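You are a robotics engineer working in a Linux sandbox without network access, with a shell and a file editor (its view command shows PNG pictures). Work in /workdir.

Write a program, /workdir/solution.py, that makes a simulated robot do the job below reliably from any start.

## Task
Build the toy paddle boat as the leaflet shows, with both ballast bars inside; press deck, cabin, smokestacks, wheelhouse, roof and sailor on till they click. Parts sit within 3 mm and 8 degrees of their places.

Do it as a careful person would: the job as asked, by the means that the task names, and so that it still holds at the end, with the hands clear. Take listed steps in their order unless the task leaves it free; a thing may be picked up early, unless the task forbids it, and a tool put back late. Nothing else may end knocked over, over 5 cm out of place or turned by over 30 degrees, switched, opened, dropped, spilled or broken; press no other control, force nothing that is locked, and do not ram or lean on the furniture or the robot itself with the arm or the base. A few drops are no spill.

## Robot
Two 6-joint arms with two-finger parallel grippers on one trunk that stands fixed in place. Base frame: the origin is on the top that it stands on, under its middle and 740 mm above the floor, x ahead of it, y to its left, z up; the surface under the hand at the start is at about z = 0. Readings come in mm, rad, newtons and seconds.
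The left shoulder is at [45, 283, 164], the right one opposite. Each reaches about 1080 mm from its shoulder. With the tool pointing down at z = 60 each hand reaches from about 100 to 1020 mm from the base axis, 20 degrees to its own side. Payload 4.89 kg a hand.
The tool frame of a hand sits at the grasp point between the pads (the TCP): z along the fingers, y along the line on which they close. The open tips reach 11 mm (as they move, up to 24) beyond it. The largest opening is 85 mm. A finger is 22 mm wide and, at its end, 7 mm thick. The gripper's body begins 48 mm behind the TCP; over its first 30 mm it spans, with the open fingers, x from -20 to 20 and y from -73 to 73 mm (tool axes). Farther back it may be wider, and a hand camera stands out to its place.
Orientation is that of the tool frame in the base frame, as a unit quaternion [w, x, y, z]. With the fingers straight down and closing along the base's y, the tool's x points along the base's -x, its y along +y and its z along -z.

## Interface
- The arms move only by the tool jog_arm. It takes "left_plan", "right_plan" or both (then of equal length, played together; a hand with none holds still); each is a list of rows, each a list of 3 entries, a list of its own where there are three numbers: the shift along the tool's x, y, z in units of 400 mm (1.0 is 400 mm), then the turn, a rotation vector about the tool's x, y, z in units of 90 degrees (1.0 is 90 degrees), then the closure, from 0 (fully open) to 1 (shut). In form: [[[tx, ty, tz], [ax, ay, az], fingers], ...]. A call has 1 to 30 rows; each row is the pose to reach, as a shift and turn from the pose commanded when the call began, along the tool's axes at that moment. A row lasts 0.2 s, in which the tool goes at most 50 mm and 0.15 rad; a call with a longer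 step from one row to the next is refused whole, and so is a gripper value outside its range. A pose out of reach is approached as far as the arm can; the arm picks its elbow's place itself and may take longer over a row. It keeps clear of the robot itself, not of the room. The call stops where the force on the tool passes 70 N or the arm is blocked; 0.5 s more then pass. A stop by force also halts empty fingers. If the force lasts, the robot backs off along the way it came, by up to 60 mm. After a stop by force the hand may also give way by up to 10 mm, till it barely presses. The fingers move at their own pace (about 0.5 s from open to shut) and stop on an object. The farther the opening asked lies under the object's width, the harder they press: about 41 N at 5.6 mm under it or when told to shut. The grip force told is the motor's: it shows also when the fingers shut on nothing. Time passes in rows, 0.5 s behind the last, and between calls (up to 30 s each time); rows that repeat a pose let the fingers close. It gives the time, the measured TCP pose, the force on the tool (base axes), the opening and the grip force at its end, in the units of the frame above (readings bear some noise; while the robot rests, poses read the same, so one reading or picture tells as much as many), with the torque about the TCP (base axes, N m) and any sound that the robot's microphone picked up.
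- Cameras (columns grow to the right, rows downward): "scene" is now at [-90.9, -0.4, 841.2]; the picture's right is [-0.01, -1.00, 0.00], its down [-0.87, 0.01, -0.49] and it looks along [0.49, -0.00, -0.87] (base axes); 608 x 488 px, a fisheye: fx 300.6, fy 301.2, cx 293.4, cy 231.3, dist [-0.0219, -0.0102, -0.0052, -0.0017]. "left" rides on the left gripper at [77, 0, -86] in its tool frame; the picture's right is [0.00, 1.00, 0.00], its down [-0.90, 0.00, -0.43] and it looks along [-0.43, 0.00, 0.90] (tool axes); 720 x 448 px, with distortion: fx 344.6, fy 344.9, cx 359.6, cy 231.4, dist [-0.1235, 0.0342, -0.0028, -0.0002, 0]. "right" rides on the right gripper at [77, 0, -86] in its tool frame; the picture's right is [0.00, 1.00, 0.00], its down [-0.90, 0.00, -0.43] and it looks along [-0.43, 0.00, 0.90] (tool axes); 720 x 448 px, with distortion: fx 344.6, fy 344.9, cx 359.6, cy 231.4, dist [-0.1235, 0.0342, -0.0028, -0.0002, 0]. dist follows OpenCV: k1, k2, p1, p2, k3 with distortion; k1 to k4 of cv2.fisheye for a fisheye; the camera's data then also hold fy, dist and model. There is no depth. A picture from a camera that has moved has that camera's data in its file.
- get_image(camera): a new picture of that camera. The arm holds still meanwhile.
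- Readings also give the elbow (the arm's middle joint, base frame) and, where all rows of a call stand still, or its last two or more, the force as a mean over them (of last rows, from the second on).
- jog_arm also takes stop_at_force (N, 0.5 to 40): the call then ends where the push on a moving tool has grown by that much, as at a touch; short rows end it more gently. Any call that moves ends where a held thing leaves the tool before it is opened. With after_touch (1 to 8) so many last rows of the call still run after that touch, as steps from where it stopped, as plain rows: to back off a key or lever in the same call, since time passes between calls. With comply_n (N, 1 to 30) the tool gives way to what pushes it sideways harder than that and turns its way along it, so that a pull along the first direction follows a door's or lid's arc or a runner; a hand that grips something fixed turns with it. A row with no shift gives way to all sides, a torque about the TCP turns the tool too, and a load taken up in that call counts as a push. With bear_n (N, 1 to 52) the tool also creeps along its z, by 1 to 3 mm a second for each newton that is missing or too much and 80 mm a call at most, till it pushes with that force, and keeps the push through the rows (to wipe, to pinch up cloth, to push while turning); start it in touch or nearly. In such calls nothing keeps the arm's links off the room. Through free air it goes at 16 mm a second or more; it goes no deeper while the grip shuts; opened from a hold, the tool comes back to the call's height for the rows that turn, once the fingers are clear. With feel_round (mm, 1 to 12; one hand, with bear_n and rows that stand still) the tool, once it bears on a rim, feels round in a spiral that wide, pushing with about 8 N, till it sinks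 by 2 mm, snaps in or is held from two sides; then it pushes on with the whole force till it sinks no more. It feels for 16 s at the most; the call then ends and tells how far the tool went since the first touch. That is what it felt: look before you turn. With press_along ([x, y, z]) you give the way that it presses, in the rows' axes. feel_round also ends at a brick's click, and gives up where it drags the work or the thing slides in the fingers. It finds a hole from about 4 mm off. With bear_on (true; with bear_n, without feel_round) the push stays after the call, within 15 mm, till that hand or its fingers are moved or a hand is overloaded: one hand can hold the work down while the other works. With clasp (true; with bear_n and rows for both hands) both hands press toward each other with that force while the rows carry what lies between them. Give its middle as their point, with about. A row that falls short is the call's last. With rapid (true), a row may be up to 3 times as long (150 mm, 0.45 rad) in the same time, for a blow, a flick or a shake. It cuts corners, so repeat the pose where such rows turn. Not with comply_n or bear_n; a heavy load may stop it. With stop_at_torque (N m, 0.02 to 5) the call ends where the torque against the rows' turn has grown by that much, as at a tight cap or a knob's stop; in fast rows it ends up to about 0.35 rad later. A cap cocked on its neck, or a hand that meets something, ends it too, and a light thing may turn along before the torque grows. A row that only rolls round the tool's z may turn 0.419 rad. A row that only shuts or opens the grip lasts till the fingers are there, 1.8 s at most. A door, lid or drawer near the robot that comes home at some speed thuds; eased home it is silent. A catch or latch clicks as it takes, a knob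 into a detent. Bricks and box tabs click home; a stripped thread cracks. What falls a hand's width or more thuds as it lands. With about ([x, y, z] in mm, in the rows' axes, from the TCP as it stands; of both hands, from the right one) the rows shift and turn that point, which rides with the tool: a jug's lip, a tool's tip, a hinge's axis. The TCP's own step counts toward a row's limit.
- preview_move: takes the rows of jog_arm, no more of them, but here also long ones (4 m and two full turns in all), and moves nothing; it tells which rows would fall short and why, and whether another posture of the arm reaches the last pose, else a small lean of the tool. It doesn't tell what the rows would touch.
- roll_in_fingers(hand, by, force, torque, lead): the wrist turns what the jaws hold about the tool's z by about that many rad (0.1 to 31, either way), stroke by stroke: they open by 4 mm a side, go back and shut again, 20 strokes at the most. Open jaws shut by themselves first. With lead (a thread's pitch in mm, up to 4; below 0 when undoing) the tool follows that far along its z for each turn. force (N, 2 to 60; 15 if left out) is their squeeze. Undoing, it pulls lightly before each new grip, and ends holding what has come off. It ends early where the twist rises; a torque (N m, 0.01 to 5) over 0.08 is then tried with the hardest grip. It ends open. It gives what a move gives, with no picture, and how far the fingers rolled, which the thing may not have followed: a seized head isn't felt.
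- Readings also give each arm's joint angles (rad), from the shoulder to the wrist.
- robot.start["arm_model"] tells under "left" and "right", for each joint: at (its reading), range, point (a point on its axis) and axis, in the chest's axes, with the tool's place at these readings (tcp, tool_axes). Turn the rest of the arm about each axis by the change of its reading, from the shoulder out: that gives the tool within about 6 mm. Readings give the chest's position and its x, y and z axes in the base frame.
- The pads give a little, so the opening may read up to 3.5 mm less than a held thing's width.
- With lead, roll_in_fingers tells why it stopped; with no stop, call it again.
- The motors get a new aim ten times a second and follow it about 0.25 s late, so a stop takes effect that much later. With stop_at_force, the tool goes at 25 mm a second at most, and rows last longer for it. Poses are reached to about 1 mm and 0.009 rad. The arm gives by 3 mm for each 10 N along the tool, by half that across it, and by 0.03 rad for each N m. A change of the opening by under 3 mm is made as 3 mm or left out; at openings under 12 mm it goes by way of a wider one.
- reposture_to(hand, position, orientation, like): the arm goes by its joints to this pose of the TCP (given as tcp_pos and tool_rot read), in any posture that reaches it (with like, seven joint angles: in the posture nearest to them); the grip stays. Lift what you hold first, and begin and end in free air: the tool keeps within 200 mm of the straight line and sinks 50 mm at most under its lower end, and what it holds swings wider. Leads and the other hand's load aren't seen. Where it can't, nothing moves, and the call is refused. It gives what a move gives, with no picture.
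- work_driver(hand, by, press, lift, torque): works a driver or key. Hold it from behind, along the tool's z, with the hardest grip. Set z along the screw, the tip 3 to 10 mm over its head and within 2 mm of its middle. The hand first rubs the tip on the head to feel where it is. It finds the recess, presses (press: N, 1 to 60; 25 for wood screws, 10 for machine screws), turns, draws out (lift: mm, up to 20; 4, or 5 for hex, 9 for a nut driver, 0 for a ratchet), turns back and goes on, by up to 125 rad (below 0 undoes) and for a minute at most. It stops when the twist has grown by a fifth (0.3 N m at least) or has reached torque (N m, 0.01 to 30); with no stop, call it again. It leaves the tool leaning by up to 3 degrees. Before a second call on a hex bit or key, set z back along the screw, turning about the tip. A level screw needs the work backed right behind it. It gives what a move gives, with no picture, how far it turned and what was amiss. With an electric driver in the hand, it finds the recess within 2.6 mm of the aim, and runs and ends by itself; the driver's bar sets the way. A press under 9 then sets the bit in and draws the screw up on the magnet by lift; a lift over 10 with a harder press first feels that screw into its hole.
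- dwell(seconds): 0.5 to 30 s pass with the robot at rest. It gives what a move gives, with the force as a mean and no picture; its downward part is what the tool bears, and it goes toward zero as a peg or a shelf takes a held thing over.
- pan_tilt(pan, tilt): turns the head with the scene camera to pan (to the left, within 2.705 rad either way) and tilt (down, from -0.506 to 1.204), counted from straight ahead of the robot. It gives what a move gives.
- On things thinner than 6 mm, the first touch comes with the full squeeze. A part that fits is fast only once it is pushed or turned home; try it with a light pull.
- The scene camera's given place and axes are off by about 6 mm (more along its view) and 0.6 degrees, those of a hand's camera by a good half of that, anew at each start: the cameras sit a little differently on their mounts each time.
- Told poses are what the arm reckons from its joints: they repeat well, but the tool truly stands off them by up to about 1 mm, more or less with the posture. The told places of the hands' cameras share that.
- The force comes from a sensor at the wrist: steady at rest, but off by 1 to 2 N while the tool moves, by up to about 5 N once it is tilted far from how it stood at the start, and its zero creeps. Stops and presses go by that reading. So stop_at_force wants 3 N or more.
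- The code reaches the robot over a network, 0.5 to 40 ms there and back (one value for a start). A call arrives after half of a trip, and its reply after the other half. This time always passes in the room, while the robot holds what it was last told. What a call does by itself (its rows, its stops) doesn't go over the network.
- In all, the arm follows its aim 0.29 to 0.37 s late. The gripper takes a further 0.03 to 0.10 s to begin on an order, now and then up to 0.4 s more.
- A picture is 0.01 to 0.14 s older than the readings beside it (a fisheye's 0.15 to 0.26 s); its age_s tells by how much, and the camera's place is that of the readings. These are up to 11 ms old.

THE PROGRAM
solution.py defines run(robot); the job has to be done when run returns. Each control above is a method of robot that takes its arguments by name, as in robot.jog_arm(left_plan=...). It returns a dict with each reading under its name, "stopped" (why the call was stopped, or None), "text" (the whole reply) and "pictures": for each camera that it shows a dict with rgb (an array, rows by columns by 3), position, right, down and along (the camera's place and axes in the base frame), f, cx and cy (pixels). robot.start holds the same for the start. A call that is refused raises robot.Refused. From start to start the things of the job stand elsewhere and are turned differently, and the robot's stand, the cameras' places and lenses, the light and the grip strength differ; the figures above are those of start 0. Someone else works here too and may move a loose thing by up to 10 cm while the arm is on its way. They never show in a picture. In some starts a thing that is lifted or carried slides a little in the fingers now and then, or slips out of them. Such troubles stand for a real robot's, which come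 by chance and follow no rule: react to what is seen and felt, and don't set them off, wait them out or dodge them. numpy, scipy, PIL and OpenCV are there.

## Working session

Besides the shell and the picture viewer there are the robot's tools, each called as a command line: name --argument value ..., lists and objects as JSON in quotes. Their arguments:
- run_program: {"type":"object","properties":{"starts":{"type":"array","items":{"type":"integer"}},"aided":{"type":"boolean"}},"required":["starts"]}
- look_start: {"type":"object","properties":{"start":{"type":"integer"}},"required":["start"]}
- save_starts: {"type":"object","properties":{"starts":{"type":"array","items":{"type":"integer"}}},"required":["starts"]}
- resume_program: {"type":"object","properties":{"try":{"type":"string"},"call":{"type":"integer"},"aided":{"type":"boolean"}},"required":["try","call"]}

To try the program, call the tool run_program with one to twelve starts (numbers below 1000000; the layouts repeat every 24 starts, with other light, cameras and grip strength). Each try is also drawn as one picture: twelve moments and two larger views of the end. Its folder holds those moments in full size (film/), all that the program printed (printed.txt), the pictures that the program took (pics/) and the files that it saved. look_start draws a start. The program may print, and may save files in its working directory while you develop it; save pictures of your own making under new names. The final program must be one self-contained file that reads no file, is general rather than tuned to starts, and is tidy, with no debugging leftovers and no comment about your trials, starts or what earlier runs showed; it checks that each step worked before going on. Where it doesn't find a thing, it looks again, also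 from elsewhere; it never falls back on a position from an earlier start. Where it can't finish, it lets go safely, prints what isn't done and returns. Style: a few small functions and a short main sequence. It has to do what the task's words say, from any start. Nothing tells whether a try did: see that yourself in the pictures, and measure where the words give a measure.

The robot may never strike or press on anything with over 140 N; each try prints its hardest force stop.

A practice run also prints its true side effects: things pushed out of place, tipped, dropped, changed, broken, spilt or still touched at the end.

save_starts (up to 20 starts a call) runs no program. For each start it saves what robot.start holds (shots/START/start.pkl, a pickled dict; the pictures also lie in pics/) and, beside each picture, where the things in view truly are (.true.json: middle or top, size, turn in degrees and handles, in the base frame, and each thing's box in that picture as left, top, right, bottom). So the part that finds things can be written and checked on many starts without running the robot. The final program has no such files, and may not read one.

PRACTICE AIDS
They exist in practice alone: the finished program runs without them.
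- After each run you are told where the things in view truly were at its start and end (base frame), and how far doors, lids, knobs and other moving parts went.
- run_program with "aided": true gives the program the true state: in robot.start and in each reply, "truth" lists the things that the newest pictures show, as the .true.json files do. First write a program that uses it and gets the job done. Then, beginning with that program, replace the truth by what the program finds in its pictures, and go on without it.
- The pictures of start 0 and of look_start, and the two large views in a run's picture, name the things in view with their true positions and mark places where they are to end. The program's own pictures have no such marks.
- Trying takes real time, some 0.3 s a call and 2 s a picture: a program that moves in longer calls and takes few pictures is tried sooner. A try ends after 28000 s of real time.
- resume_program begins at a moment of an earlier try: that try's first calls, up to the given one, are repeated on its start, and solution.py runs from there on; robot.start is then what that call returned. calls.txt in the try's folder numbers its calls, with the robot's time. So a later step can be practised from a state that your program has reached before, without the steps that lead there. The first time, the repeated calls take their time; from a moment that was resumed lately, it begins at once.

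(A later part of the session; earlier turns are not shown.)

```bash
cd /workdir && sed -n 860,1300p solution.py
```

```text
        gaps, known = np.full(len(q), np.nan), ~np.isnan(q).any(1)
        if known.any():
            spheres, radii, outer = self.arm.spheres(q[known]), self.arm.RADII, slice(22, 44)
            gaps[known] = np.min([
                (leaflet_gap(self.cell.leaflet.pose, spheres) - radii).min(1) - self.cell.leaflet_margin,
                sphere_gap(spheres, radii, self.fixed, self.fixed_radii),
                (self.tree.query(spheres[:, outer], distance_upper_bound=85)[0] - radii[outer]).min(1) - 10,
                (spheres[:, outer, 2] - radii[outer]).min(1) - 25,
                self.arm.self_gap(spheres) - self.cell.body_margin], 0)
        return gaps

    def floor_gap(self, tools, boxes):
        corners = box_corners(boxes) @ tools[:, :3, :3].transpose(0, 2, 1) + tools[:, None, :3, 3]
        return (corners[..., 2] - floor(self.cell.board, corners, overhang=4)).min(1)

    def hand_gap(self, tool, boxes, enough=10):
        """The hand's distance from the things on the table, up to `enough`."""
        low, high = (apply(tool, box_corners(boxes)).min(0) - enough, apply(tool, box_corners(boxes)).max(0) + enough)
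        x, y, z = self.points.T
        near = self.points[(x > low[0]) & (x < high[0]) & (y > low[1]) & (y < high[1]) & (z > low[2])]
        return box_distance(apply(inv(tool), near), boxes).min(initial=enough)

    def passable(self, tools, boxes):
        corners = box_corners(boxes) @ tools[:, :3, :3].transpose(0, 2, 1) + tools[:, None, :3, 3]
        level = 52 if all(part.pose is not None for part in self.cell.parts) else 85
        return (corners[..., 2].min() > level and leaflet_gap(self.cell.leaflet.pose, corners).min() > 8
                and all(self.hand_gap(tool, boxes) >= 10 for tool in tools))

    def strain(self, tools, way=(np.eye(4),)):
        """The cost of each tool pose for the arm, infinite if it can't also be held after each shift of `way`."""
        q = self.arm.joints(tools)
        gaps = np.min([self.arm_gap(self.arm.joints(step @ tools)) for step in way], 0)
        with np.errstate(invalid="ignore"):
            cost = (10 * ramp(gaps, 30, 0) + 10 * ramp(self.arm.room(q), 0.3, 0) + abs(q - self.arm.angles()).max(1)
                    + self.cell.random.uniform(0, 1e-3 + self.cell.restlessness, len(q)))
            return np.where((gaps > 0) & self.arm.steerable, cost, np.inf)


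def box_corners(boxes):
    return boxes[:, list(itertools.product((0, 1), repeat=3)), [0, 1, 2]].reshape(-1, 3)


# ---------------------------------------------------------------- finding things

ON_THE_LEVEL = (20, 20, 0.01, 1e-4, 1e-4, 0.2)
ANY_WAY = (8, 8, 0.5, 0.1, 0.1, 0.3)
NUDGED = (0.4, 0.4, 0.15, 0.001, 0.001, 0.004)
SEATED = (0.4, 0.4, 0.2, 0.004, 0.004, 0.004)
TIPPED = (2, 2, 2, 0.04, 0.02, 0.02)
TUMBLED = (3, 3, 3, 0.1, 0.1, 0.1)
BATCH = 150


def poses_round(frame, half_size, spacing, yaws, rest=np.eye(4)):
    spots = np.array([frame @ pose(spot) for spot in grid(*half_size, spacing).reshape(-1, 3)])
    return (spots[:, None] @ np.array([turn(Z, yaw) @ rest for yaw in yaws])).reshape(-1, 4, 4)


def best_of(thing, poses, views, blur):
    ratings = np.concatenate([likeness(thing.shape, poses[k:k + BATCH], views, blur) for k in range(0, len(poses), BATCH)])
    thing.pose = poses[ratings.argmax()]
    return ratings.max()


def unclaimed(view, things, colour):
    """A copy of the view that shows a colour only where none of the things accounts for it."""
    claimed = np.zeros(view.image.shape[:2], np.uint8)
    alike = [COLOURS.index(c) for c in ("white", "black", "steel")] if colour >= COLOURS.index("white") else [colour]
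    for thing in things:
        triangles = apply(thing.pose, thing.shape.triangles)
        ahead = (apply(inv(view.pose), triangles)[..., 2] > 20).all(1)
        claims = np.isin(thing.shape.paints, alike) | (thing.shape is LEAFLET)
        for claim in (False, True) if claimed.any() else (True,):
            for corners in view.project(triangles[ahead & (claims == claim)]):
                cv2.fillConvexPoly(claimed, np.int32(np.rint(corners)), int(claim))
    view = copy.copy(view)
    view.rates = view.rates.copy()
    view.rates[colour] *= 1 - cv2.dilate(claimed, np.ones((5, 5)))
    return view


def seeds(shape, views, spots, count):
    """The spots of a grid round which the views show most of a shape's telling colour."""
    total, seen = 0, 0
    for view in views:
        pixels = view.project(spots)
        clear = view.unobstructed(pixels)
        total, seen = total + view.rate(shape.beacon[0], pixels) * clear, seen + clear
    blur = 0.25 * shape.radius / norm(spots[0, 1, :2] - spots[0, 0, :2])
    rates = cv2.GaussianBlur(np.float32(total / np.maximum(seen, 1)), (0, 0), blur)
    rates -= cv2.morphologyEx(rates, cv2.MORPH_OPEN, np.ones((int(10 * blur),) * 2))
    peaks = np.flatnonzero((rates >= cv2.dilate(rates, np.ones((7, 7)))) & (rates > 0.1))
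    chosen = []
    for spot in spots.reshape(-1, 3)[peaks[np.argsort(-rates.flat[peaks])]]:
        if len(chosen) < count and all(norm(spot - known) > shape.radius for known in chosen):
            chosen.append(spot)
    return chosen


def showing(thing, views):
    return [view for view in views if view.unobstructed(view.project(thing.centre()))]


def quality(thing, views, scenery):
    edges, paint, shown = evidence(thing, views, scenery)
    return edges * min(1, 0.2 + paint) * min(1, shown / 0.3)


def guesses(part, views, area, rests):
    """Likely poses of a part that lies on a grid of spots, the likeliest first."""
    found, size, probe = [], part.shape.radius, Thing(part.name, part.shape)
    for rest in rests:
        lift = 1.2 * apply(rest, part.shape.beacon[1])[2] * Z
        period = 360 / part.order if abs(rest[2, 2]) > 0.9 else 180 if part.reversible else 360
        for spot in seeds(part.shape, views, area + lift, 16):
            near = [view for view in views if view.unobstructed(view.project(spot))]
            for start in np.arange(0, period, 180):
                yaws = start + np.arange(0, min(period, 180), 15)
                best_of(probe, poses_round(pose(spot - lift), (size / 5,) * 2, size / 5, yaws, rest), near, 1.5 + size / 15)
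                rough = pose(rotation=probe.pose[:3, :3]) @ pose(-part.shape.centre)
                finer = poses_round(pose(probe.centre()), (size / 7,) * 2, size / 14, (-8, -4, 0, 4, 8), rough)
                found.append((best_of(probe, finer, near, 1.5), probe.pose))
    return [where for _, where in sorted(found, key=first, reverse=True)]


def room_for(part, poses, scenery):
    """How well a part could lie at each pose near its own: 1 if it touches the scenery and doesn't reach into it."""
    points = np.vstack([apply(thing.pose, thing.shape.cloud) for thing in scenery])
    points = points[norm(points - part.centre()) < 1.5 * part.shape.radius]
    points, (skin, normals, _) = points[::len(points) // 250 + 1], part.shape.skin
    local = (points - poses[:, None, :3, 3]) @ poses[:, :3, :3]
    gaps, nearest = cKDTree(skin).query(local)
    inside = ramp(((skin[nearest] - local) * normals[nearest]).sum(2), 1, 3).sum(1)
    body = skin[::len(skin) // 200 + 1] @ poses[:, :3, :3].transpose(0, 2, 1) + poses[:, None, :3, 3]
    height = (body[..., 2] - floor(next(thing for thing in scenery if thing.shape is BOARD), body, overhang=-2)).min(1)
    return 1 / (1 + inside / 8 + 3 * ramp(height, -2, -11) + ramp(np.minimum(height, gaps.min(1, initial=10)), 4, 8))


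def fit_from(start, thing, views, scenery, spread):
    """The quality and the pose of a fit that begins at `start`."""
    thing.pose = start
    fit([thing], showing(thing, views), scenery, spread, (8, 6, 5, 4, 3, 2, 2, 1.5))
    tilt = np.degrees(np.arccos(min(1, abs(thing.pose[2, :3]).max())))
    likely = room_for(thing, thing.pose[None], scenery)[0] if thing.fallen and spread is not SEATED else 1 - 0.005 * tilt
    return quality(thing, showing(thing, views), scenery) * likely, thing.pose


def tumble(part, views, scenery, count=40):
    """The quality and the pose of the best fit, at any angle, of a part that lies about where it is thought to be."""
    probe, others = copy.copy(part), [thing for thing in scenery if thing is not part]
    probe.shape = TILTED_BAR if part.shape is BAR else part.shape
    views = [unclaimed(view, others, probe.shape.beacon[0]) for view in views]
    random, size, inner = np.random.default_rng(0), part.shape.radius, pose(-part.shape.centre)
    frames = np.array([pose(part.centre(), turned) for turned in Rotation.random(count * 8, 0).as_matrix()])
    for noise in (0.3, 0.25, 0.2, 0.15, 0.1, 0.07, 0.05):
        steps = random.normal(0, noise, (len(frames), 3200 // len(frames), 6)) * np.repeat([min(size, 30), 1], 3)
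        steps[:, 0] = 0
        tried = frames[:, None] @ np.array([[twist(step) for step in row] for row in steps])
        ratings = np.array([likeness(probe.shape, row @ inner, views, 0.4 + noise * size / 4, creases=True) for row in tried])
        ratings *= room_for(probe, tried.reshape(-1, 4, 4) @ inner, others).reshape(ratings.shape)
        kept = np.argsort(-ratings.max(1))[:max(count, len(frames) * 2 // 3)]
        frames = tried[kept, ratings[kept].argmax(1)]
    fits = [fit_from(frame @ inner, probe, views, others, TUMBLED) for frame in frames]
    return max(fit_from(part.pose, part, views, others, TUMBLED), *fits, key=first)


def right_way_round(part, views, scenery):
    """Turn a part by the half turn, if any, with which its sockets and studs explain most of the edges seen."""
    start, middle, fits = part.pose, pose(part.shape.middle), []
    for flip in (np.eye(4), turn(X, 180), turn(Y, 180), turn(Z, 180)):
        rating, where = fit_from(start @ middle @ flip @ inv(middle), part, views, scenery, TUMBLED)
        explained = sum(np.dot(edges_found(part, view, scenery), (1, -0.15)) for view in views)
        fits.append((explained * evidence(part, views, scenery)[1], rating, where))
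    part.pose = max((option for option in fits if option[1] >= 0.8 * fits[0][1]), key=first)[2]


def find(part, views, areas, scenery, rests, hops=0, spread=ANY_WAY):
    """Fit a part where it was, where the views suggest, and at random hops from the best fit; tells how good that is."""
    others = [thing for thing in scenery if thing is not part]
    views = [unclaimed(view, others, part.shape.beacon[0]) for view in views]
    starts = [part.pose] * (part.pose is not None)
    for area in areas:
        starts += guesses(part, views, area, rests)[:3 + 2 * len(rests)]
    best = max([(0, part.pose)] + [fit_from(start, part, views, others, spread) for start in starts], key=first)
    for hop in np.random.default_rng(0).normal(0, 2, (hops if best[0] > 0.05 else 0, 6)) / np.repeat([1, 0.8 * part.shape.radius], 3):
        centre = pose(apply(best[1], part.shape.centre))
        best = max(best, fit_from(centre @ twist(hop) @ inv(centre) @ best[1], part, views, others, spread), key=first)
    rating, part.pose = best
    return rating


def settle(part, views, board, scenery):
    """Lay a part that was fitted nearly level exactly on the board or the table, unless it lies across the board's edge."""
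    if part.order == ROUND and abs(part.pose[2, 2]) < 0.8:
        part.pose = part.pose @ turn(Z, np.degrees(np.arctan2(-part.pose[2, 0], part.pose[2, 1])))
    axis, centre = part.pose[:3, np.argmax(abs(part.pose[2, :3]))], pose(part.centre())
    axis = axis * np.sign(axis[2])
    level = centre @ turn(unit(np.cross(axis, Z)), angle(axis, Z)) @ inv(centre) @ part.pose
    corners, height = apply(level, part.shape.corners), floor(board, part.centre(), overhang=-6)
    gap = corners[:, 2].min() - height
    if angle(axis, Z) < 6 and abs(gap) < 6 and floor(board, corners).max() == height:
        part.pose = shift(z=-gap) @ level
        fit([part], views, scenery, (3, 3, 0.01, 1e-4, 1e-4, 0.1), (4, 3, 2, 1.5, 1.5))


# ---------------------------------------------------------------- the robot and what it knows

class Cell:
    def __init__(self, robot):
        self.robot, self.reading = robot, robot.start
        self.random, self.restlessness, self.clicks = np.random.default_rng(0), 0, 0
        self.hull = Part("hull", HULL, [], 1, [], 0)
        self.board, self.leaflet = Thing("board", BOARD), Thing("leaflet", LEAFLET)
        self.stand = Thing("stand", STAND, np.eye(4))
        self.parts, self.leaflet_margin, self.body_margin, self.adrift = kit(), 40, 0, False
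        self.arms, self.active = [Arm(self, "left", 1), Arm(self, "right", -1)], None
        self.outskirts = itertools.cycle([(x, y, 0) for y in (-30, 250) for x in (470, -470, 0)])

    def order(self, control, **arguments):
        try:
            self.reading = getattr(self.robot, control)(**arguments)
        except self.robot.Refused as refusal:
            raise Setback(f"a move was refused: {refusal}") from refusal
        self.clicks += "snap" in self.reading["text"]
        self.leaflet_margin += 15 * ("leant on" in self.reading["text"])
        self.body_margin += 13 * ("would meet" in self.reading["text"])

    def scenery(self):
        return [thing for thing in (self.board, self.leaflet, self.stand, self.hull, *self.parts) if thing.pose is not None]

    def boat(self):
        return [self.hull, *(part for part in self.parts if part.seat is not None)]

    def boat_top(self):
        return [thing for thing in self.boat() if thing.shape in (HULL, DECK)][-1]

    def free_seats(self, part):
        taken = [other.seat for other in self.parts if other is not part and other.seats is part.seats]
        return [k for k in range(len(part.seats)) if k not in taken]

    def over_hull(self, part):
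        return (abs(apply(inv(self.hull.pose), part.centre()) - HULL.centre)[:2] < (113, 40)).all()

    def use(self, arm):
        """Only one arm is out at a time."""
        if self.active not in (None, arm):
            self.active.park()
        self.active = arm

    def switching_cost(self, arm):
        return (8 if self.active not in (None, arm) else 0) + (0 if arm.calibrated else 25)

    def viewpoint(self, arm, points, distance, slant, unlike):
        """The best tool pose for a picture of the points, with its cost."""
        points = points.reshape(-1, 3)
        target, ray = points.mean(0), turn(Y, -14)[:3, 2]
        ranges = distance * np.array([1, 1.3, 1.7])
        leans = [np.eye(4)] + [turn(Z, way) @ turn(Y, lean) @ turn(Z, -way) for lean in (15, 30) for way in range(0, 360, 45)]
        turned = (np.array(leans)[:, None] @ np.array([turn(Z, yaw) @ DOWN for yaw in range(0, 360, 30)])).reshape(-1, 4, 4)
        tools = np.vstack([pose(target) @ turned @ pose(-arm.lens[:3, 3] - far * ray) for far in ranges])
        space = Space(self, arm, without=[arm.load])
        cameras = tools @ arm.lens
        x, y, z = np.einsum("pji,pnj->ipn", cameras[:, :3, :3], points - cameras[:, None, :3, 3])
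        framed = (abs(x) < 1.05 * z) & (y > -0.66 * z) & ((y < 0.09 * z) | ((abs(x) < 0.25 * z) & (y < 0.47 * z)))
        steepness = np.degrees(np.arccos(-tools[:, 2, :3] @ ray))
        cost = (space.strain(tools) + 60 * (1 - framed.mean(1)) + np.repeat([0, 7, 16], len(turned))
                + 0.3 * abs(steepness - slant) + 10 * (1 + tools[:, 2, 2]))
        for view in unlike:
            cost += 12 * ramp(unit(cameras[:, :2, 3] - target[:2]) @ unit(view.pose[:2, 3] - target[:2]), -0.3, 1)
            cost += 8 * ramp(cameras[:, :3, 0] @ view.pose[:3, 0], -0.3, 1)
        blinds = np.vstack([apply(thing.pose, thing.shape.triangles) for thing in (self.leaflet, self.stand, *self.boat())])
        boxes = arm.boxes() if arm.load else gripper_boxes(FULL_OPENING)

        def rate(k):
            if not space.passable(tools[k:k + 1], boxes):
                return np.inf, None
            return cost[k] + 40 * hidden(cameras[k, :3, 3], points, blinds).mean(), tools[k]

        return cheapest(cost, rate)

    def look(self, points, distance, slant=20, unlike=(), arm=None):
        """Take a picture of the points from about this distance and angle, and from another side than `unlike`."""
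        arms = [arm] if arm else [each for each in self.arms if each.load] or self.arms
        options = [(cost + self.switching_cost(each), each, tool) for each in arms
                   for cost, tool in [self.viewpoint(each, points, distance, slant, unlike)]]
        cost, arm, tool = min(options, key=first)
        if np.isinf(cost):
            raise Setback("no arm can take the picture")
        self.use(arm)
        arm.opening = arm.opening if arm.load else FULL_OPENING
        arm.travel(tool)
        return arm.picture()

    def look_twice(self, centre, size, distance, slant, unlike=()):
        points = centre + grid(size, size, size / 2)
        view = self.look(points, distance, slant, unlike)
        return [view, self.look(points, distance, slant, [view, *unlike], self.active)]

    def ground(self, points):
        return points * (1, 1, 0) + floor(self.board, points)[..., None] * Z

    def shelves(self):
        """Grids of spots on the boat on which a part may come to lie."""
        levels = {HULL: 4, DECK: 36, CABIN: 64}
        return [apply(self.hull.pose, grid(100, 50, 2) + levels[thing.shape] * Z) for thing in self.boat() if thing.shape in levels]

    def track_boat(self, views):
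        """Fit the boat anew, as it shifts when touched and may ride up on a chock, and note if it is not there."""
        before, fits = self.hull.pose, []
        level = shift(*before[:2, 3], floor(self.board, before[:3, 3], overhang=60)) @ turn(Z, heading(before))
        perched = [(level @ shift(z=38) @ turn(X, roll) @ shift(z=-35), TIPPED) for roll in (-4, 4) if len(views) > 1]
        for start, spread in [(level, NUDGED), (before, NUDGED), *perched]:
            self.put_boat(start)
            fit(self.boat(), views, self.scenery(), spread, (8, 6, 4, 3, 2, 1.5, 1.5))
            if not fits or angle(self.hull.pose[:3, 2], Z) > 2.5:
                edges, paint, shown = evidence(self.boat_top(), views, self.scenery())
                fits.append((edges - 0.05 * len(fits[:1]), paint, shown, self.hull.pose))
        edges, paint, shown, where = max(fits, key=first)
        lost = edges < 0.3 or paint < 0.4
        self.put_boat(before if lost or shown < 0.02 else where)
        self.adrift = lost if shown > 0.12 else self.adrift

    def put_boat(self, where):
        carry(self.boat(), where @ inv(self.hull.pose))

    def find_boat(self):
        """Look for the boat round where it was."""
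        top = self.boat_top()
        was, centre = top.pose, top.centre()
        views = self.look_twice(centre, 110, 300, 20)
        area = apply(shift(*centre[:2], was[2, 3]), grid(200, 200, 4))
        scenery = [thing for thing in self.scenery() if thing not in self.boat()]
        rating = find(top, views, [area], scenery, top.rests[:1], hops=4)
        found, top.pose = top.pose, was
        if rating > 0.2:
            carry(self.boat(), found @ inv(was))
            self.track_boat(views)
        if self.adrift:
            raise Setback("the boat is not to be found")

    def orient(self):
        """Find hull, board and leaflet with the scene camera."""
        for pan in (0, 0.5, -0.5):
            self.order("pan_tilt", pan=pan, tilt=1.05)
            self.order("dwell", seconds=0.5)
            picture = self.robot.get_image(camera="scene")["pictures"]["scene"]
            views = [View(picture, camera_pose(picture))]
            for spot in seeds(HULL, views, grid(600, 750, 5) + (450, 0, 25), 1):
                best_of(self.hull, poses_round(shift(*spot[:2], BOARD_TOP), (18, 18), 9, range(0, 360, 8), shift(5)), views, 6)
                fit([self.hull], views, [], ON_THE_LEVEL, (3, 2, 2, 1.5))
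                self.board.pose = self.hull.pose @ inv(HULL_ON_BOARD)
                views[0].balance(self.board)
                fit([self.hull, self.board], views, [self.hull], ON_THE_LEVEL)
                behind = self.board.pose @ shift(0, 310, -BOARD_TOP)
                best_of(self.leaflet, poses_round(behind, (210, 105), 15, range(-32, 33, 4)), views, 10)
                sideways = [self.leaflet.pose @ shift(x) for x in range(-120, 121, 10)]
                rating, self.leaflet.pose = max((fit_from(start, self.leaflet, views, [], ON_THE_LEVEL) for start in sideways), key=first)
                if evidence(self.hull, views, [])[1] > 0.75 and rating > 0.3:
                    return
        raise Setback("the hull or the leaflet is not in sight")

    def hull_points(self):
        return apply(self.hull.pose, grid(110, 40, 20) + (-20, 0, 33))

    def calibrate(self, arm):
        """Measure how the hand's camera sits on its mount, from pictures of the bare hull taken from all round."""
        rough, views, marks = not any(each.calibrated for each in self.arms), [], []
        for distance in (320, 220, 165, 165, 165):
            view = self.look(self.hull_points(), distance, 20, views, arm)
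            before = self.hull.pose
            best_of(self.hull, poses_round(before, (12, 12) if views else (44, 44), 4, (-2, 0, 2)), [view], 3)
            find(self.hull, [view], [], self.scenery(), [], hops=10, spread=(10, 10, 6, 0.02, 0.02, 0.05))
            edges, paint, shown = evidence(self.hull, [view], self.scenery())
            if edges < 0.45 or paint < 0.7 or shown < 0.3:
                self.hull.pose = before
                continue
            views.append(view)
            marks.append(view.project(apply(self.hull.pose, HULL.corners)))
            arm.mount, self.hull.pose = solve_mount(views, marks, before)
            if rough:
                carry([self.board, self.leaflet], self.hull.pose @ inv(before))
        if len(views) < 3:
            raise Setback(f"the {arm.name} camera has too few good views of the hull")
        for view, seen in zip(views, marks):
            hull = copy.copy(self.hull)
            fit([hull], [view], [self.leaflet], (1, 1, 1, 0.005, 0.005, 0.005), (3, 2, 2, 1.5, 1.5))
            seen[:] = view.project(apply(hull.pose, HULL.corners))
        arm.mount, self.hull.pose = solve_mount(views, marks, self.hull.pose)
        arm.calibrated, self.leaflet_margin = True, 18

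    def calibrate_cameras(self):
        """Calibrate the camera of each hand that can get over the hull."""
        def cost(arm):
            return self.viewpoint(arm, self.hull_points(), 220, 20, ())[0]

        for arm in sorted(self.arms, key=cost):
            if not arm.calibrated and (cost(arm) < 35 or not any(each.calibrated for each in self.arms)):
                self.calibrate(arm)

    def survey(self, known=None):
        """Find the loose parts, but for a known one, in pictures of the board and the table round it."""
        views = [self.look(apply(self.board.pose, grid(140, 180, 30) + (x, -30, 15)), 400, 10) for x in (-270, 0, 270)]
        fit([self.board], views, self.scenery(), ON_THE_LEVEL, (10, 7, 5, 3, 2, 1.5))
        area = self.ground(apply(self.board.pose, grid(620, 320, 3)))
        loose = [part for part in self.parts if part.seat is None and part is not known]
        for part in loose:
            part.pose = None
        for part in sorted(loose, key=lambda part: (part.shape.shiny, -np.prod(np.ptp(part.shape.corners, axis=0)))):
            rating = find(part, views, [area] + self.shelves() * part.fallen, self.scenery(), part.rests if part.fallen else part.rests[:1])
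            if rating < 0.25:
                part.pose = None


def carry(things, change):
    for thing in things:
        thing.pose = change @ thing.pose


def solve_mount(views, marks, guess):
    """The camera's offset on its mount and the level pose of the hull that put the hull's corners on the marks."""
    def unpack(unknowns):
        return twist(unknowns[:6]), guess @ twist([*unknowns[6:8], 0, 0, 0, unknowns[8]])

    def errors(unknowns):
        mount, hull = unpack(unknowns)
        for view in views:
            view.pose = view.nominal @ mount
        misses = [view.project(apply(hull, HULL.corners)) - seen for view, seen in zip(views, marks)]
        return np.r_[np.ravel(misses) / 3, unknowns[:6] / np.repeat([3, 0.007], 3)]

    solution = least_squares(errors, np.zeros(9), x_scale="jac").x
    return unpack(solution)


# ---------------------------------------------------------------- choosing grasps

PICK_SPREAD, RELEASE_SPREAD, TIGHT_SPREAD = 11, 8, 6
DETOUR_WORTH, DETOUR_COST = 45, 12


class Grasp:
```

```bash
cd /workdir && sed -n 1300,1783p solution.py
```

```text
class Grasp:
    """A way to hold a part: the tool's pose in the part's frame, the width between the pads and how poor a hold it is."""

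    def __init__(self, tool, width, cost=0):
        self.tool, self.width, self.cost = tool, width, cost


@cache
def grasps(part, least):
    """The ways to hold a part in which the pads touch at least this share of what they do in the best one."""
    skin, found = part.shape.surface(spacing=0.7)[0], []
    for rank, (pinch, width) in enumerate(part.pinches):
        tip = tip_depth(width)
        for lean, back in itertools.product(range(0, 360 if part.order % 2 else 181, 15), (0, 2, 4, 6)):
            tool = pinch @ turn(Y, lean) @ DOWN @ shift(z=2 - back - tip)
            x, y, z = apply(inv(tool), skin).T
            touched = ramp(tip - z, 0, 3) @ ((abs(y) > width / 2 - 0.4) & (abs(x) < 10) & (z > tip - 37))
            if touched and box_distance(apply(inv(tool), part.shape.cloud), gripper_boxes(width + 3)).min() > 0.7:
                found.append((touched, rank, tool, width))
    most = max(found, key=first)[0]
    return [Grasp(tool @ flip, width, rank + 4 * np.log2(most / touched) ** 1.3)
            for touched, rank, tool, width in found if touched > least * most for flip in (np.eye(4), turn(Z, 180))]


def way_in(tool):
    """The direction from which open fingers come down on either side of a part."""
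    return unit(Z - tool[2, 1] * tool[:3, 1])


class Stances:
    """The tool poses in which each of some grasps holds a part at each of some targets, with their costs."""

    def __init__(self, space, holds, targets, spread):
        self.space, self.tools = space, targets @ np.array([hold.tool for hold in holds])[:, None]
        self.boxes = [gripper_boxes(min(FULL_OPENING, hold.width + spread), hold.width) for hold in holds]
        lean = np.degrees(np.arccos(np.clip(-self.tools[..., 2, 2], -1, 1)))
        cant = np.degrees(np.arcsin(np.clip(abs(self.tools[..., 2, 1]), 0, 1)))
        self.costs = np.where((lean < 65) & (cant < 35), 0.06 * lean + 0.002 * lean ** 2 + 0.1 * cant, np.inf)
        for costs, tools, boxes in zip(self.costs, self.tools, self.boxes):
            open_to = np.isfinite(costs)
            costs[open_to] += crowding(space.floor_gap(tools[open_to], boxes)) / 2
        open_to = np.isfinite(self.costs)
        self.costs[open_to] += space.strain(self.tools[open_to], way=[shift(z=z) for z in (0, 70)])

    def best(self, hold):
        def rate(k):
            tool = self.tools[hold, k]
            gap = np.inf
            for up in (0, 7, 15, 25, 40, 60):
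                gap = min(gap, self.space.hand_gap(pose(up * way_in(tool)) @ tool, self.boxes[hold])) if gap else 0
            return self.costs[hold, k] + crowding(gap), tool

        return cheapest(self.costs[hold], rate)


def crowding(gap):
    return np.where(gap > 0.8, 8 / np.clip(gap, 0.8, 10) - 0.8, np.inf)


def seat_targets(cell, part):
    return np.vstack([cell.hull.pose @ shift(z=part.drop) @ part.seats[k] @ part.likenesses for k in cell.free_seats(part)])


def choose_grasp(cell, part, targets, spread):
    """The best (arm, width, tool pose) to pick a part up so that it can be put down at one of the targets."""
    holds, options = grasps(part, 0.05 if spread == TIGHT_SPREAD else 0.15), []
    for arm in cell.arms:
        space = Space(cell, arm, without=[part])
        picks = Stances(space, holds, part.pose @ part.likenesses, spread)
        usable = np.flatnonzero(np.isfinite(picks.costs.min(1)))
        if len(usable):
            places = Stances(space, [holds[k] for k in usable], targets, RELEASE_SPREAD)
            own = np.array([holds[k].cost for k in usable]) + cell.switching_cost(arm)

            def rate(k):
                cost, tool = picks.best(usable[k])
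                return own[k] + cost + (places.best(k)[0] if np.isfinite(cost) else 0), (arm, holds[usable[k]].width, tool)

            options.append(cheapest(own + picks.costs[usable].min(1) + places.costs.min(1), rate))
    return min(options, key=first, default=(np.inf, None))


def stance_for(cell, arm, targets):
    """The tool pose that puts the load at the best of the targets; the fingers may touch down a little before it."""
    for lift in (0, 2, 5):
        space, hold = Space(cell, arm, without=[arm.load]), Grasp(inv(arm.grip), arm.width)
        cost, tool = Stances(space, [hold], shift(z=lift) @ targets, RELEASE_SPREAD).best(0)
        if np.isfinite(cost):
            return shift(z=-lift) @ tool
    raise Setback(f"the {arm.load.name} can't be put down as it is held")


def free_spots(cell, part, count=3):
    """Spots on the board with room round them, near the boat and away from the table's edge."""
    size = part.shape.radius
    spots = apply(cell.board.pose, grid(*BOARD_SIZE - min(size, 45) - 15, 10).reshape(-1, 3))
    things = [thing for thing in cell.scenery() if thing is not part]
    room = cKDTree(np.vstack([apply(thing.pose, thing.shape.cloud)[:, :2] for thing in things])).query(spots[:, :2])[0] - size
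    chosen = []
    exposure = ramp(apply(inv(cell.board.pose), spots)[:, 1], 0, -BOARD_SIZE[1])
    for k in np.argsort(0.1 * norm(spots - cell.hull.centre()) + 20 * exposure - np.minimum(room, 50)):
        if len(chosen) < count and room[k] > -0.1 * size and all(norm(spots[k] - spot) > 120 for spot in chosen):
            chosen.append(spots[k])
    return chosen


def resting_places(cell, part):
    """Poses in which a part can be laid down on the board."""
    places = []
    for rest in part.rests:
        corners, centre = apply(rest, part.shape.corners), apply(rest, part.shape.centre)
        if norm(corners[corners[:, 2] < 0.5, :2] - centre[:2]).max() > 0.3 * centre[2]:
            yaws = [0] if part.order == ROUND and abs(rest[2, 2]) > 0.9 else range(0, 360, 60)
            places += [pose(spot) @ turn(Z, yaw) @ shift(*-centre[:2]) @ rest for spot in free_spots(cell, part) for yaw in yaws]
    return places


def unloading_places(cell, part, tip):
    """Poses just over the board in which a part is turned as it lies, but by up to `tip` degrees nearer to its usual rest."""
    ups = part.pose[:3, :3] @ part.likenesses[:, :3, :3] @ part.rests[0][2, :3]
    up = ups[ups[:, 2].argmax()]
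    tipped = turn(unit(np.cross(up, Z)), min(tip, angle(up, Z))) @ pose(-part.centre()) @ part.pose
    tipped = shift(z=1 - apply(tipped, part.shape.corners)[:, 2].min()) @ tipped
    places = [pose(spot) @ turn(Z, yaw) @ tipped @ part.likenesses for spot in free_spots(cell, part) for yaw in range(0, 360, 60)]
    return np.reshape(places, (-1, 4, 4))


def plan_transfer(cell, part, spread):
    """How to pick a part up and where to bring it: to its seats, else to a rest from which to reach them, else into the open."""
    seats, start = seat_targets(cell, part), part.pose
    direct, pick = choose_grasp(cell, part, seats, spread)
    best = direct, (pick, cell.hull, seats)
    if direct > DETOUR_WORTH:
        for place in resting_places(cell, part):
            cost, pick = choose_grasp(cell, part, place @ part.likenesses, spread)
            if cost + DETOUR_COST < best[0]:
                part.pose = place
                onward = DETOUR_COST + min(choose_grasp(cell, part, seats, PICK_SPREAD)[0], 200)
                best, part.pose = min(best, (cost + onward, (pick, cell.board, place @ part.likenesses)), key=first), start
    for tip in (60, 45, 30, 0):
        if np.isinf(best[0]):
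            places = unloading_places(cell, part, tip)
            cost, pick = choose_grasp(cell, part, places, spread)
            best = cost, (pick, cell.board, places)
    return best[1] if np.isfinite(best[0]) else None


# ---------------------------------------------------------------- the steps

HINTED, LIKELY, FOUND, CERTAIN = 0.12, 0.22, 0.33, 0.55
SHOVE = 22
INLAND = -75  # across the board from its middle, toward the table's near edge


def examine(cell, part, again=2):
    """Measure a part's pose in two close pictures, and again if it is off their middle; tells whether it is there."""
    size, spot, top = part.shape.radius, part.centre(), apply(part.pose, part.shape.corners)[:, 2].max()
    views = cell.look_twice(np.r_[spot[:2], top - 2], min(size, 60), 160 + size, 28)
    aboard = bool(norm(part.centre() - cell.hull.centre()) < 130)
    if aboard:
        cell.track_boat(views)
    seat, rating, seated = seat_of(cell, part, slack=3), 0, (0, None)
    if seat is not None:
        seated = fit_from(cell.hull.pose @ part.seats[seat], part, views, cell.scenery(), SEATED)
        seated = seated if seat_of(cell, part) is not None else (0, None)
        rating = find(part, views, [], cell.scenery(), [], hops=4)
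    if rating < CERTAIN or not seated[0]:
        areas = [cell.ground(part.centre() + grid(40 + 2 * size, 40 + 2 * size, 2))] + cell.shelves() * aboard
        rating = find(part, views, areas, cell.scenery(), part.rests if part.fallen else part.rests[:1], hops=14)
    if part.fallen and rating > HINTED and seated[0] < CERTAIN:
        views += cell.look_twice(part.centre(), min(size, 60), 160 + size, 35, unlike=views)
        if rating < CERTAIN or cell.over_hull(part):
            rating, part.pose = tumble(part, views, cell.scenery())
        if not part.reversible:
            right_way_round(part, views, [thing for thing in cell.scenery() if thing is not part])
    if seated[0] > 0.8 * rating:
        part.pose = seated[1]
    if rating > FOUND and not cell.over_hull(part):
        settle(part, views, cell.board, cell.scenery())
    if again and rating > FOUND and norm(part.centre() - spot) > 20:
        return examine(cell, part, again - 1)
    return rating > FOUND or seated[0] > max(LIKELY, 0.8 * rating)


def search(cell, part, spot):
    """Look for a part round a spot; tells whether something like it is there."""
    part.pose = None
    views = cell.look_twice(cell.ground(spot), 110, 340, 20)
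    areas = [cell.ground(spot + grid(260, 260, 2.5)), *cell.shelves()]
    rating = find(part, views, areas, cell.scenery(), part.rests, hops=10)
    return rating > HINTED


def locate(cell, part):
    """Find a part where it was, near there, round the board, or farther out on the table."""
    if part.pose is not None:
        spot = part.centre()
        if not part.fallen and examine(cell, part):
            return
        part.fallen = True
        if search(cell, part, spot) and examine(cell, part):
            return
    part.pose = None
    cell.survey()
    if part.pose is not None and examine(cell, part):
        return
    part.fallen = True
    if not (search(cell, part, apply(cell.board.pose, next(cell.outskirts))) and examine(cell, part)):
        part.pose = None
        raise Setback(f"the {part.name} is not to be found")


def seat_of(cell, part, slack=1):
    """The number of the seat that a part is in, if any."""
    for k in cell.free_seats(part):
        errors = inv(cell.hull.pose @ part.seats[k]) @ part.pose @ part.likenesses
        if norm(apply(errors[0], part.shape.centre) - part.shape.centre) < 2.4 * slack and \
                ((errors[:, 2, 2] > np.cos(np.radians(7 * slack))) & (errors[:, 0, 0] > np.cos(np.radians(11 * slack)))).any():
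            return k


def pick(cell, part, arm, width, tool, spread):
    cell.use(arm)
    grip, arm.opening = inv(tool) @ part.pose, min(FULL_OPENING, width + spread)
    arm.travel(pose(50 * way_in(tool)) @ tool)
    view = arm.picture()
    fit([part], [view], cell.scenery(), (0.3, 0.3, 0.1, 0.002, 0.002, 0.005), (4, 3, 2, 2))
    edges, paint, shown = evidence(part, [view], cell.scenery())
    if shown > 0.3 and (edges < 0.25 or paint < 0.3 and not part.fallen):
        raise Setback(f"the {part.name} has been moved")
    arm.feel(tool, stride=3)
    short = (inv(arm.pose()) @ tool)[:3, 3]
    if norm(short) > 2.5:
        raise Setback(f"the fingers met something on their way to the {part.name}")
    arm.set_fingers(width - 9)
    if not -4 < arm.read("grip_width") - width < 2.5:
        arm.set_fingers(max(width, arm.read("grip_width")) + spread)
        raise Setback(f"the fingers did not get the {part.name}")
    arm.load, arm.grip, arm.width = part, pose(short * (1, 0, 1)) @ grip, width
    if arm.feel(shift(z=part.entry + 3) @ arm.pose(), stride=3, force=12):
        arm.release(spread)
        raise Setback(f"the {part.name} did not come up")


def draw_in(cell, arm):
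    """Bring a load from near the table's edge in over the board, low down and as far as there is room."""
    space, boxes, reached = Space(cell, arm, without=[arm.load]), arm.boxes(), []
    start = shift(z=max(0, BOARD_TOP + 3 - apply(arm.pose(), box_corners(boxes))[:, 2].min())) @ arm.pose()
    way, least = INLAND - apply(inv(cell.board.pose), arm.load.centre())[1], min(7, space.hand_gap(start, boxes))
    for climb, slant in itertools.product((0, 0.5), (0, 0.5, -0.5, 1, -1)):
        for far in np.arange(0, way, 5):
            tool = pose(cell.board.pose[:3, :3] @ (slant, 1, climb) * far) @ start
            if space.hand_gap(tool, boxes) < least or np.isinf(space.strain(tool[None], way=[shift(z=z) for z in (0, 70)])[0]):
                break
            reached.append((far * (1 - 0.4 * climb), tool))
    gain, tool = max(reached, key=first, default=(0, None))
    if gain > 15:
        arm.move(start)
        arm.feel(tool, stride=5, force=6)


def check_grip(cell, arm, view):
    """Measure how the load sits in the fingers: as it was taken, or slid toward their tips."""
    part, tool, fits = arm.load, arm.pose(), []
    sight = unit(part.centre() - view.pose[:3, 3])
    across = unit(np.cross(tool[:3, 1], sight))
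    for slide in (0, 2.7, 4.2, 6, 8):
        part.pose = tool @ shift(z=slide) @ arm.grip
        frame = pose(part.centre(), np.c_[across, np.cross(sight, across), sight])
        fit([part], [view], cell.scenery(), (0.4, 0.2, 0.03, 0.002, 0.003, 0.002), (5, 4, 3, 2, 2), frame)
        doubt = 0.1 * (slide > 0) + 0.1 * norm(part.centre() - frame[:3, 3])
        fits.append((evidence(part, [view], cell.scenery())[0] - doubt, part.pose))
    part.pose = max(fits, key=first)[1]
    arm.grip = inv(tool) @ part.pose


def hover(cell, arm, base, targets, watching):
    """Bring the load just over the best of the targets, checking grip and boat on the way; gives that target."""
    part = arm.load
    for low in (False, True):
        tool = stance_for(cell, arm, base.pose @ targets)
        target = inv(base.pose) @ tool @ arm.grip
        arm.travel(shift(z=arm.headroom(tool)) @ tool)
        if low and arm.feel(shift(z=part.entry + 7) @ tool, stride=3):
            raise Setback(f"the {part.name} met something on its way down")
        view = arm.picture()
        check_grip(cell, arm, view)
        if watching:
            cell.track_boat([view])
        if watching and cell.adrift:
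            cell.find_boat()
            return hover(cell, arm, base, targets, watching=False)
    return base.pose @ target


def lower(arm, tool, up, beyond):
    """Lower the load to a pose, and so far beyond, till it touches; tells how high above the pose that is."""
    arm.move(pose((arm.load.entry + 3.5) * up) @ tool, stride=2)
    if not arm.feel(pose(-beyond * up) @ tool, stride=1, force=8 if beyond else 4) and beyond:
        raise Setback(f"nothing bears the {arm.load.name}")
    return (arm.pose() - tool)[:3, 3] @ up


def insert(arm, tool, up, offsets):
    """Try the load's seat at each offset, then feel round for it; tells whether the load is in."""
    part = arm.load
    limit, sideways = min(4.5, part.entry / 2 + 0.7), unit(np.cross(tool[:3, 1], up))
    if part.drop:
        return lower(arm, tool, up, beyond=0) < limit
    for x, y in offsets:
        if lower(arm, pose(x * sideways + y * tool[:3, 1]) @ tool, up, beyond=9) < limit:
            return True
    sank = arm.feel_round()
    return sank or (arm.pose() - tool)[:3, 3] @ up < limit


def mount(cell, arm, targets):
    """Put the load into one of its seats and let go; after a miss, measure the boat again and search wider."""
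    part, clicks = arm.load, cell.clicks
    for offsets in ([(0, 0)], [(0, 0), (1.6, 0), (-1.6, 0), (0, 1.4), (0, -1.4), (3.2, 0), (-3.2, 0), (0, 0)]):
        if len(offsets) > 1:
            arm.rise()
            cell.find_boat()
        target = hover(cell, arm, cell.hull, targets, watching=True)
        tool = target @ inv(arm.grip)
        if insert(arm, tool, cell.hull.pose[:3, 2], offsets):
            part.pose, part.fallen = shift(z=-part.drop) @ target, False
            carry([part, *cell.boat()], shift(*(arm.pose() - tool)[:2, 3]) if len(offsets) == 1 else np.eye(4))
            arm.release(RELEASE_SPREAD)
            part.clicked = cell.clicks > clicks
            return
    raise Setback(f"the {part.name} does not go into its place")


def lay_down(cell, arm, targets):
    """Put the load down on the board and let go."""
    part, target = arm.load, hover(cell, arm, cell.board, targets, watching=False)
    height = lower(arm, target @ inv(arm.grip), Z, beyond=9)
    part.pose, part.fallen = target, part.fallen or abs(height) > 3 or 0.05 < abs(target[2, 2]) < 0.998
    arm.release(RELEASE_SPREAD)


def touch(cell, part, spots):
    """Set the shut fingers on a part at the best of some spots on its top; gives the arm."""
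    targets = np.array([pose(spot) @ turn(Z, heading(cell.hull.pose) + yaw) for spot in spots for yaw in range(0, 360, 30)])
    options = []
    for arm in cell.arms:
        space = Space(cell, arm, above=max(spot[2] for spot in spots) + 3)
        cost, tool = Stances(space, [Grasp(DOWN @ shift(z=-tip_depth(0)), 0)], targets, 0).best(0)
        options.append((cost + cell.switching_cost(arm), arm, tool))
    cost, arm, tool = min(options, key=first)
    if np.isinf(cost):
        raise Setback(f"no hand can get at the {part.name}")
    cell.use(arm)
    arm.opening = 0
    arm.travel(shift(z=arm.headroom(tool)) @ tool)
    touched = arm.feel(shift(z=7) @ tool, stride=3) or arm.feel(shift(z=-5) @ tool, stride=1)
    if not touched or arm.pose()[2, 3] - tool[2, 3] > 5:
        raise Setback(f"the top of the {part.name} is not where it was seen")
    return arm


def shove(cell, part):
    """Drag a part that no hand can take toward open room."""
    points = apply(part.pose, part.shape.cloud)
    others = Space(cell, cell.active, without=[part], above=points[:, 2].min() + 4).points
    ways = np.c_[circle(SHOVE, corners=16), np.zeros(16)]
    gaps = cKDTree(others).query(points + ways[:, None], distance_upper_bound=25)[0]
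    way = ways[np.argmax(np.sqrt(np.minimum(gaps, 25)).mean(1) + cell.random.normal(0, 0.1, len(ways)))]
    tops = points[points[:, 2] > points[:, 2].max() - 4]
    part.fallen = True
    arm = touch(cell, part, tops[np.argsort(norm(tops - part.centre()))[:30:3]])
    arm.feel(shift(z=-3) @ arm.pose(), stride=1, force=5)
    arm.feel(pose(way - 2 * Z) @ arm.pose(), stride=3, force=12)
    arm.rise()


def press(cell, part):
    """Press on a part with the shut fingers till it clicks."""
    clicks = cell.clicks
    arm = touch(cell, part, [apply(cell.hull.pose @ part.seats[seat_of(cell, part)], part.button)])
    for force in (12, 18, 25, 32, 39, 46, 52):
        if cell.clicks == clicks:
            arm.play([arm.pose()] * 4, bear_n=force)
    part.clicked, part.presses = cell.clicks > clicks, part.presses + 1
    arm.rise()


def transfer(cell, part):
    """Bring a part to its seat, or nearer to that."""
    for spread in (PICK_SPREAD, TIGHT_SPREAD):
        if spread == TIGHT_SPREAD:
            cell.survey(known=part)
        if plan := plan_transfer(cell, part, spread):
            grasp, base, targets = plan
            pick(cell, part, *grasp, spread)
            draw_in(cell, cell.active)
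            return (mount if base is cell.hull else lay_down)(cell, cell.active, inv(base.pose) @ targets)
    if not cell.restlessness:
        raise Setback(f"no hand can take the {part.name}")
    shove(cell, part)


def recover(cell):
    """Get the hand clear and empty after a setback."""
    arm = cell.active
    arm.rise()
    if arm.load:
        cell.adrift = True
        places = np.reshape([place @ arm.load.likenesses for place in resting_places(cell, arm.load)], (-1, 4, 4))
        lay_down(cell, arm, inv(cell.board.pose) @ places)


def persist(cell, step, tries):
    """Repeat a step till it tells that it is done, in other postures after each setback; tells whether it got there."""
    cell.restlessness = cell.body_margin = 0
    for _ in range(tries):
        try:
            if cell.restlessness and cell.active:
                recover(cell)
            if step():
                return True
        except Setback as setback:
            print(f"Setback: {setback}.")
            cell.restlessness += 2
    return False


def prepare(cell):
    """Get the arms out of the way, calibrate the cameras and find everything."""
    for arm in cell.arms:
        if arm.berth is None:
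            arm.fold()
    if not any(arm.calibrated for arm in cell.arms):
        cell.orient()
    cell.calibrate_cameras()
    cell.survey()
    return True


def advance(cell, part):
    """Take the next step that a part needs; tells whether it is in its place and fast."""
    if not part.clicked:
        locate(cell, part)
    if cell.adrift:
        cell.find_boat()
        return False
    seat = seat_of(cell, part, slack=3 if part.clicked else 1)
    if seat is None:
        transfer(cell, part)
    elif part.button and not part.clicked and part.presses < 3:
        press(cell, part)
    else:
        part.seat, part.pose, part.fallen = seat, cell.hull.pose @ part.seats[seat], False
    return part.seat is not None


def withdraw(cell):
    if cell.active:
        recover(cell)
        cell.active.park()
    return True


def let_go(arm):
    """Lower the load where it is till it touches, and open the fingers."""
    arm.feel(shift(z=-arm.pose()[2, 3]) @ arm.pose(), stride=4)
    arm.release(PICK_SPREAD)
    return True


def run(robot):
    cell = Cell(robot)
    rechecked = [part for part in cell.parts if part.shape in (WHEEL, RING)]
    if persist(cell, lambda: prepare(cell), 4):
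        for part in cell.parts + rechecked:
            part.seat = None
            if not persist(cell, lambda: advance(cell, part), 20):
                break
    if not persist(cell, lambda: withdraw(cell), 4) and cell.active.load:
        persist(cell, lambda: let_go(cell.active), 1)
    for part in cell.parts:
        if part.seat is None or part.button and not part.clicked:
            print(f"Not done: the {part.name} {'is not in its place' if part.seat is None else 'did not click'}.")
```

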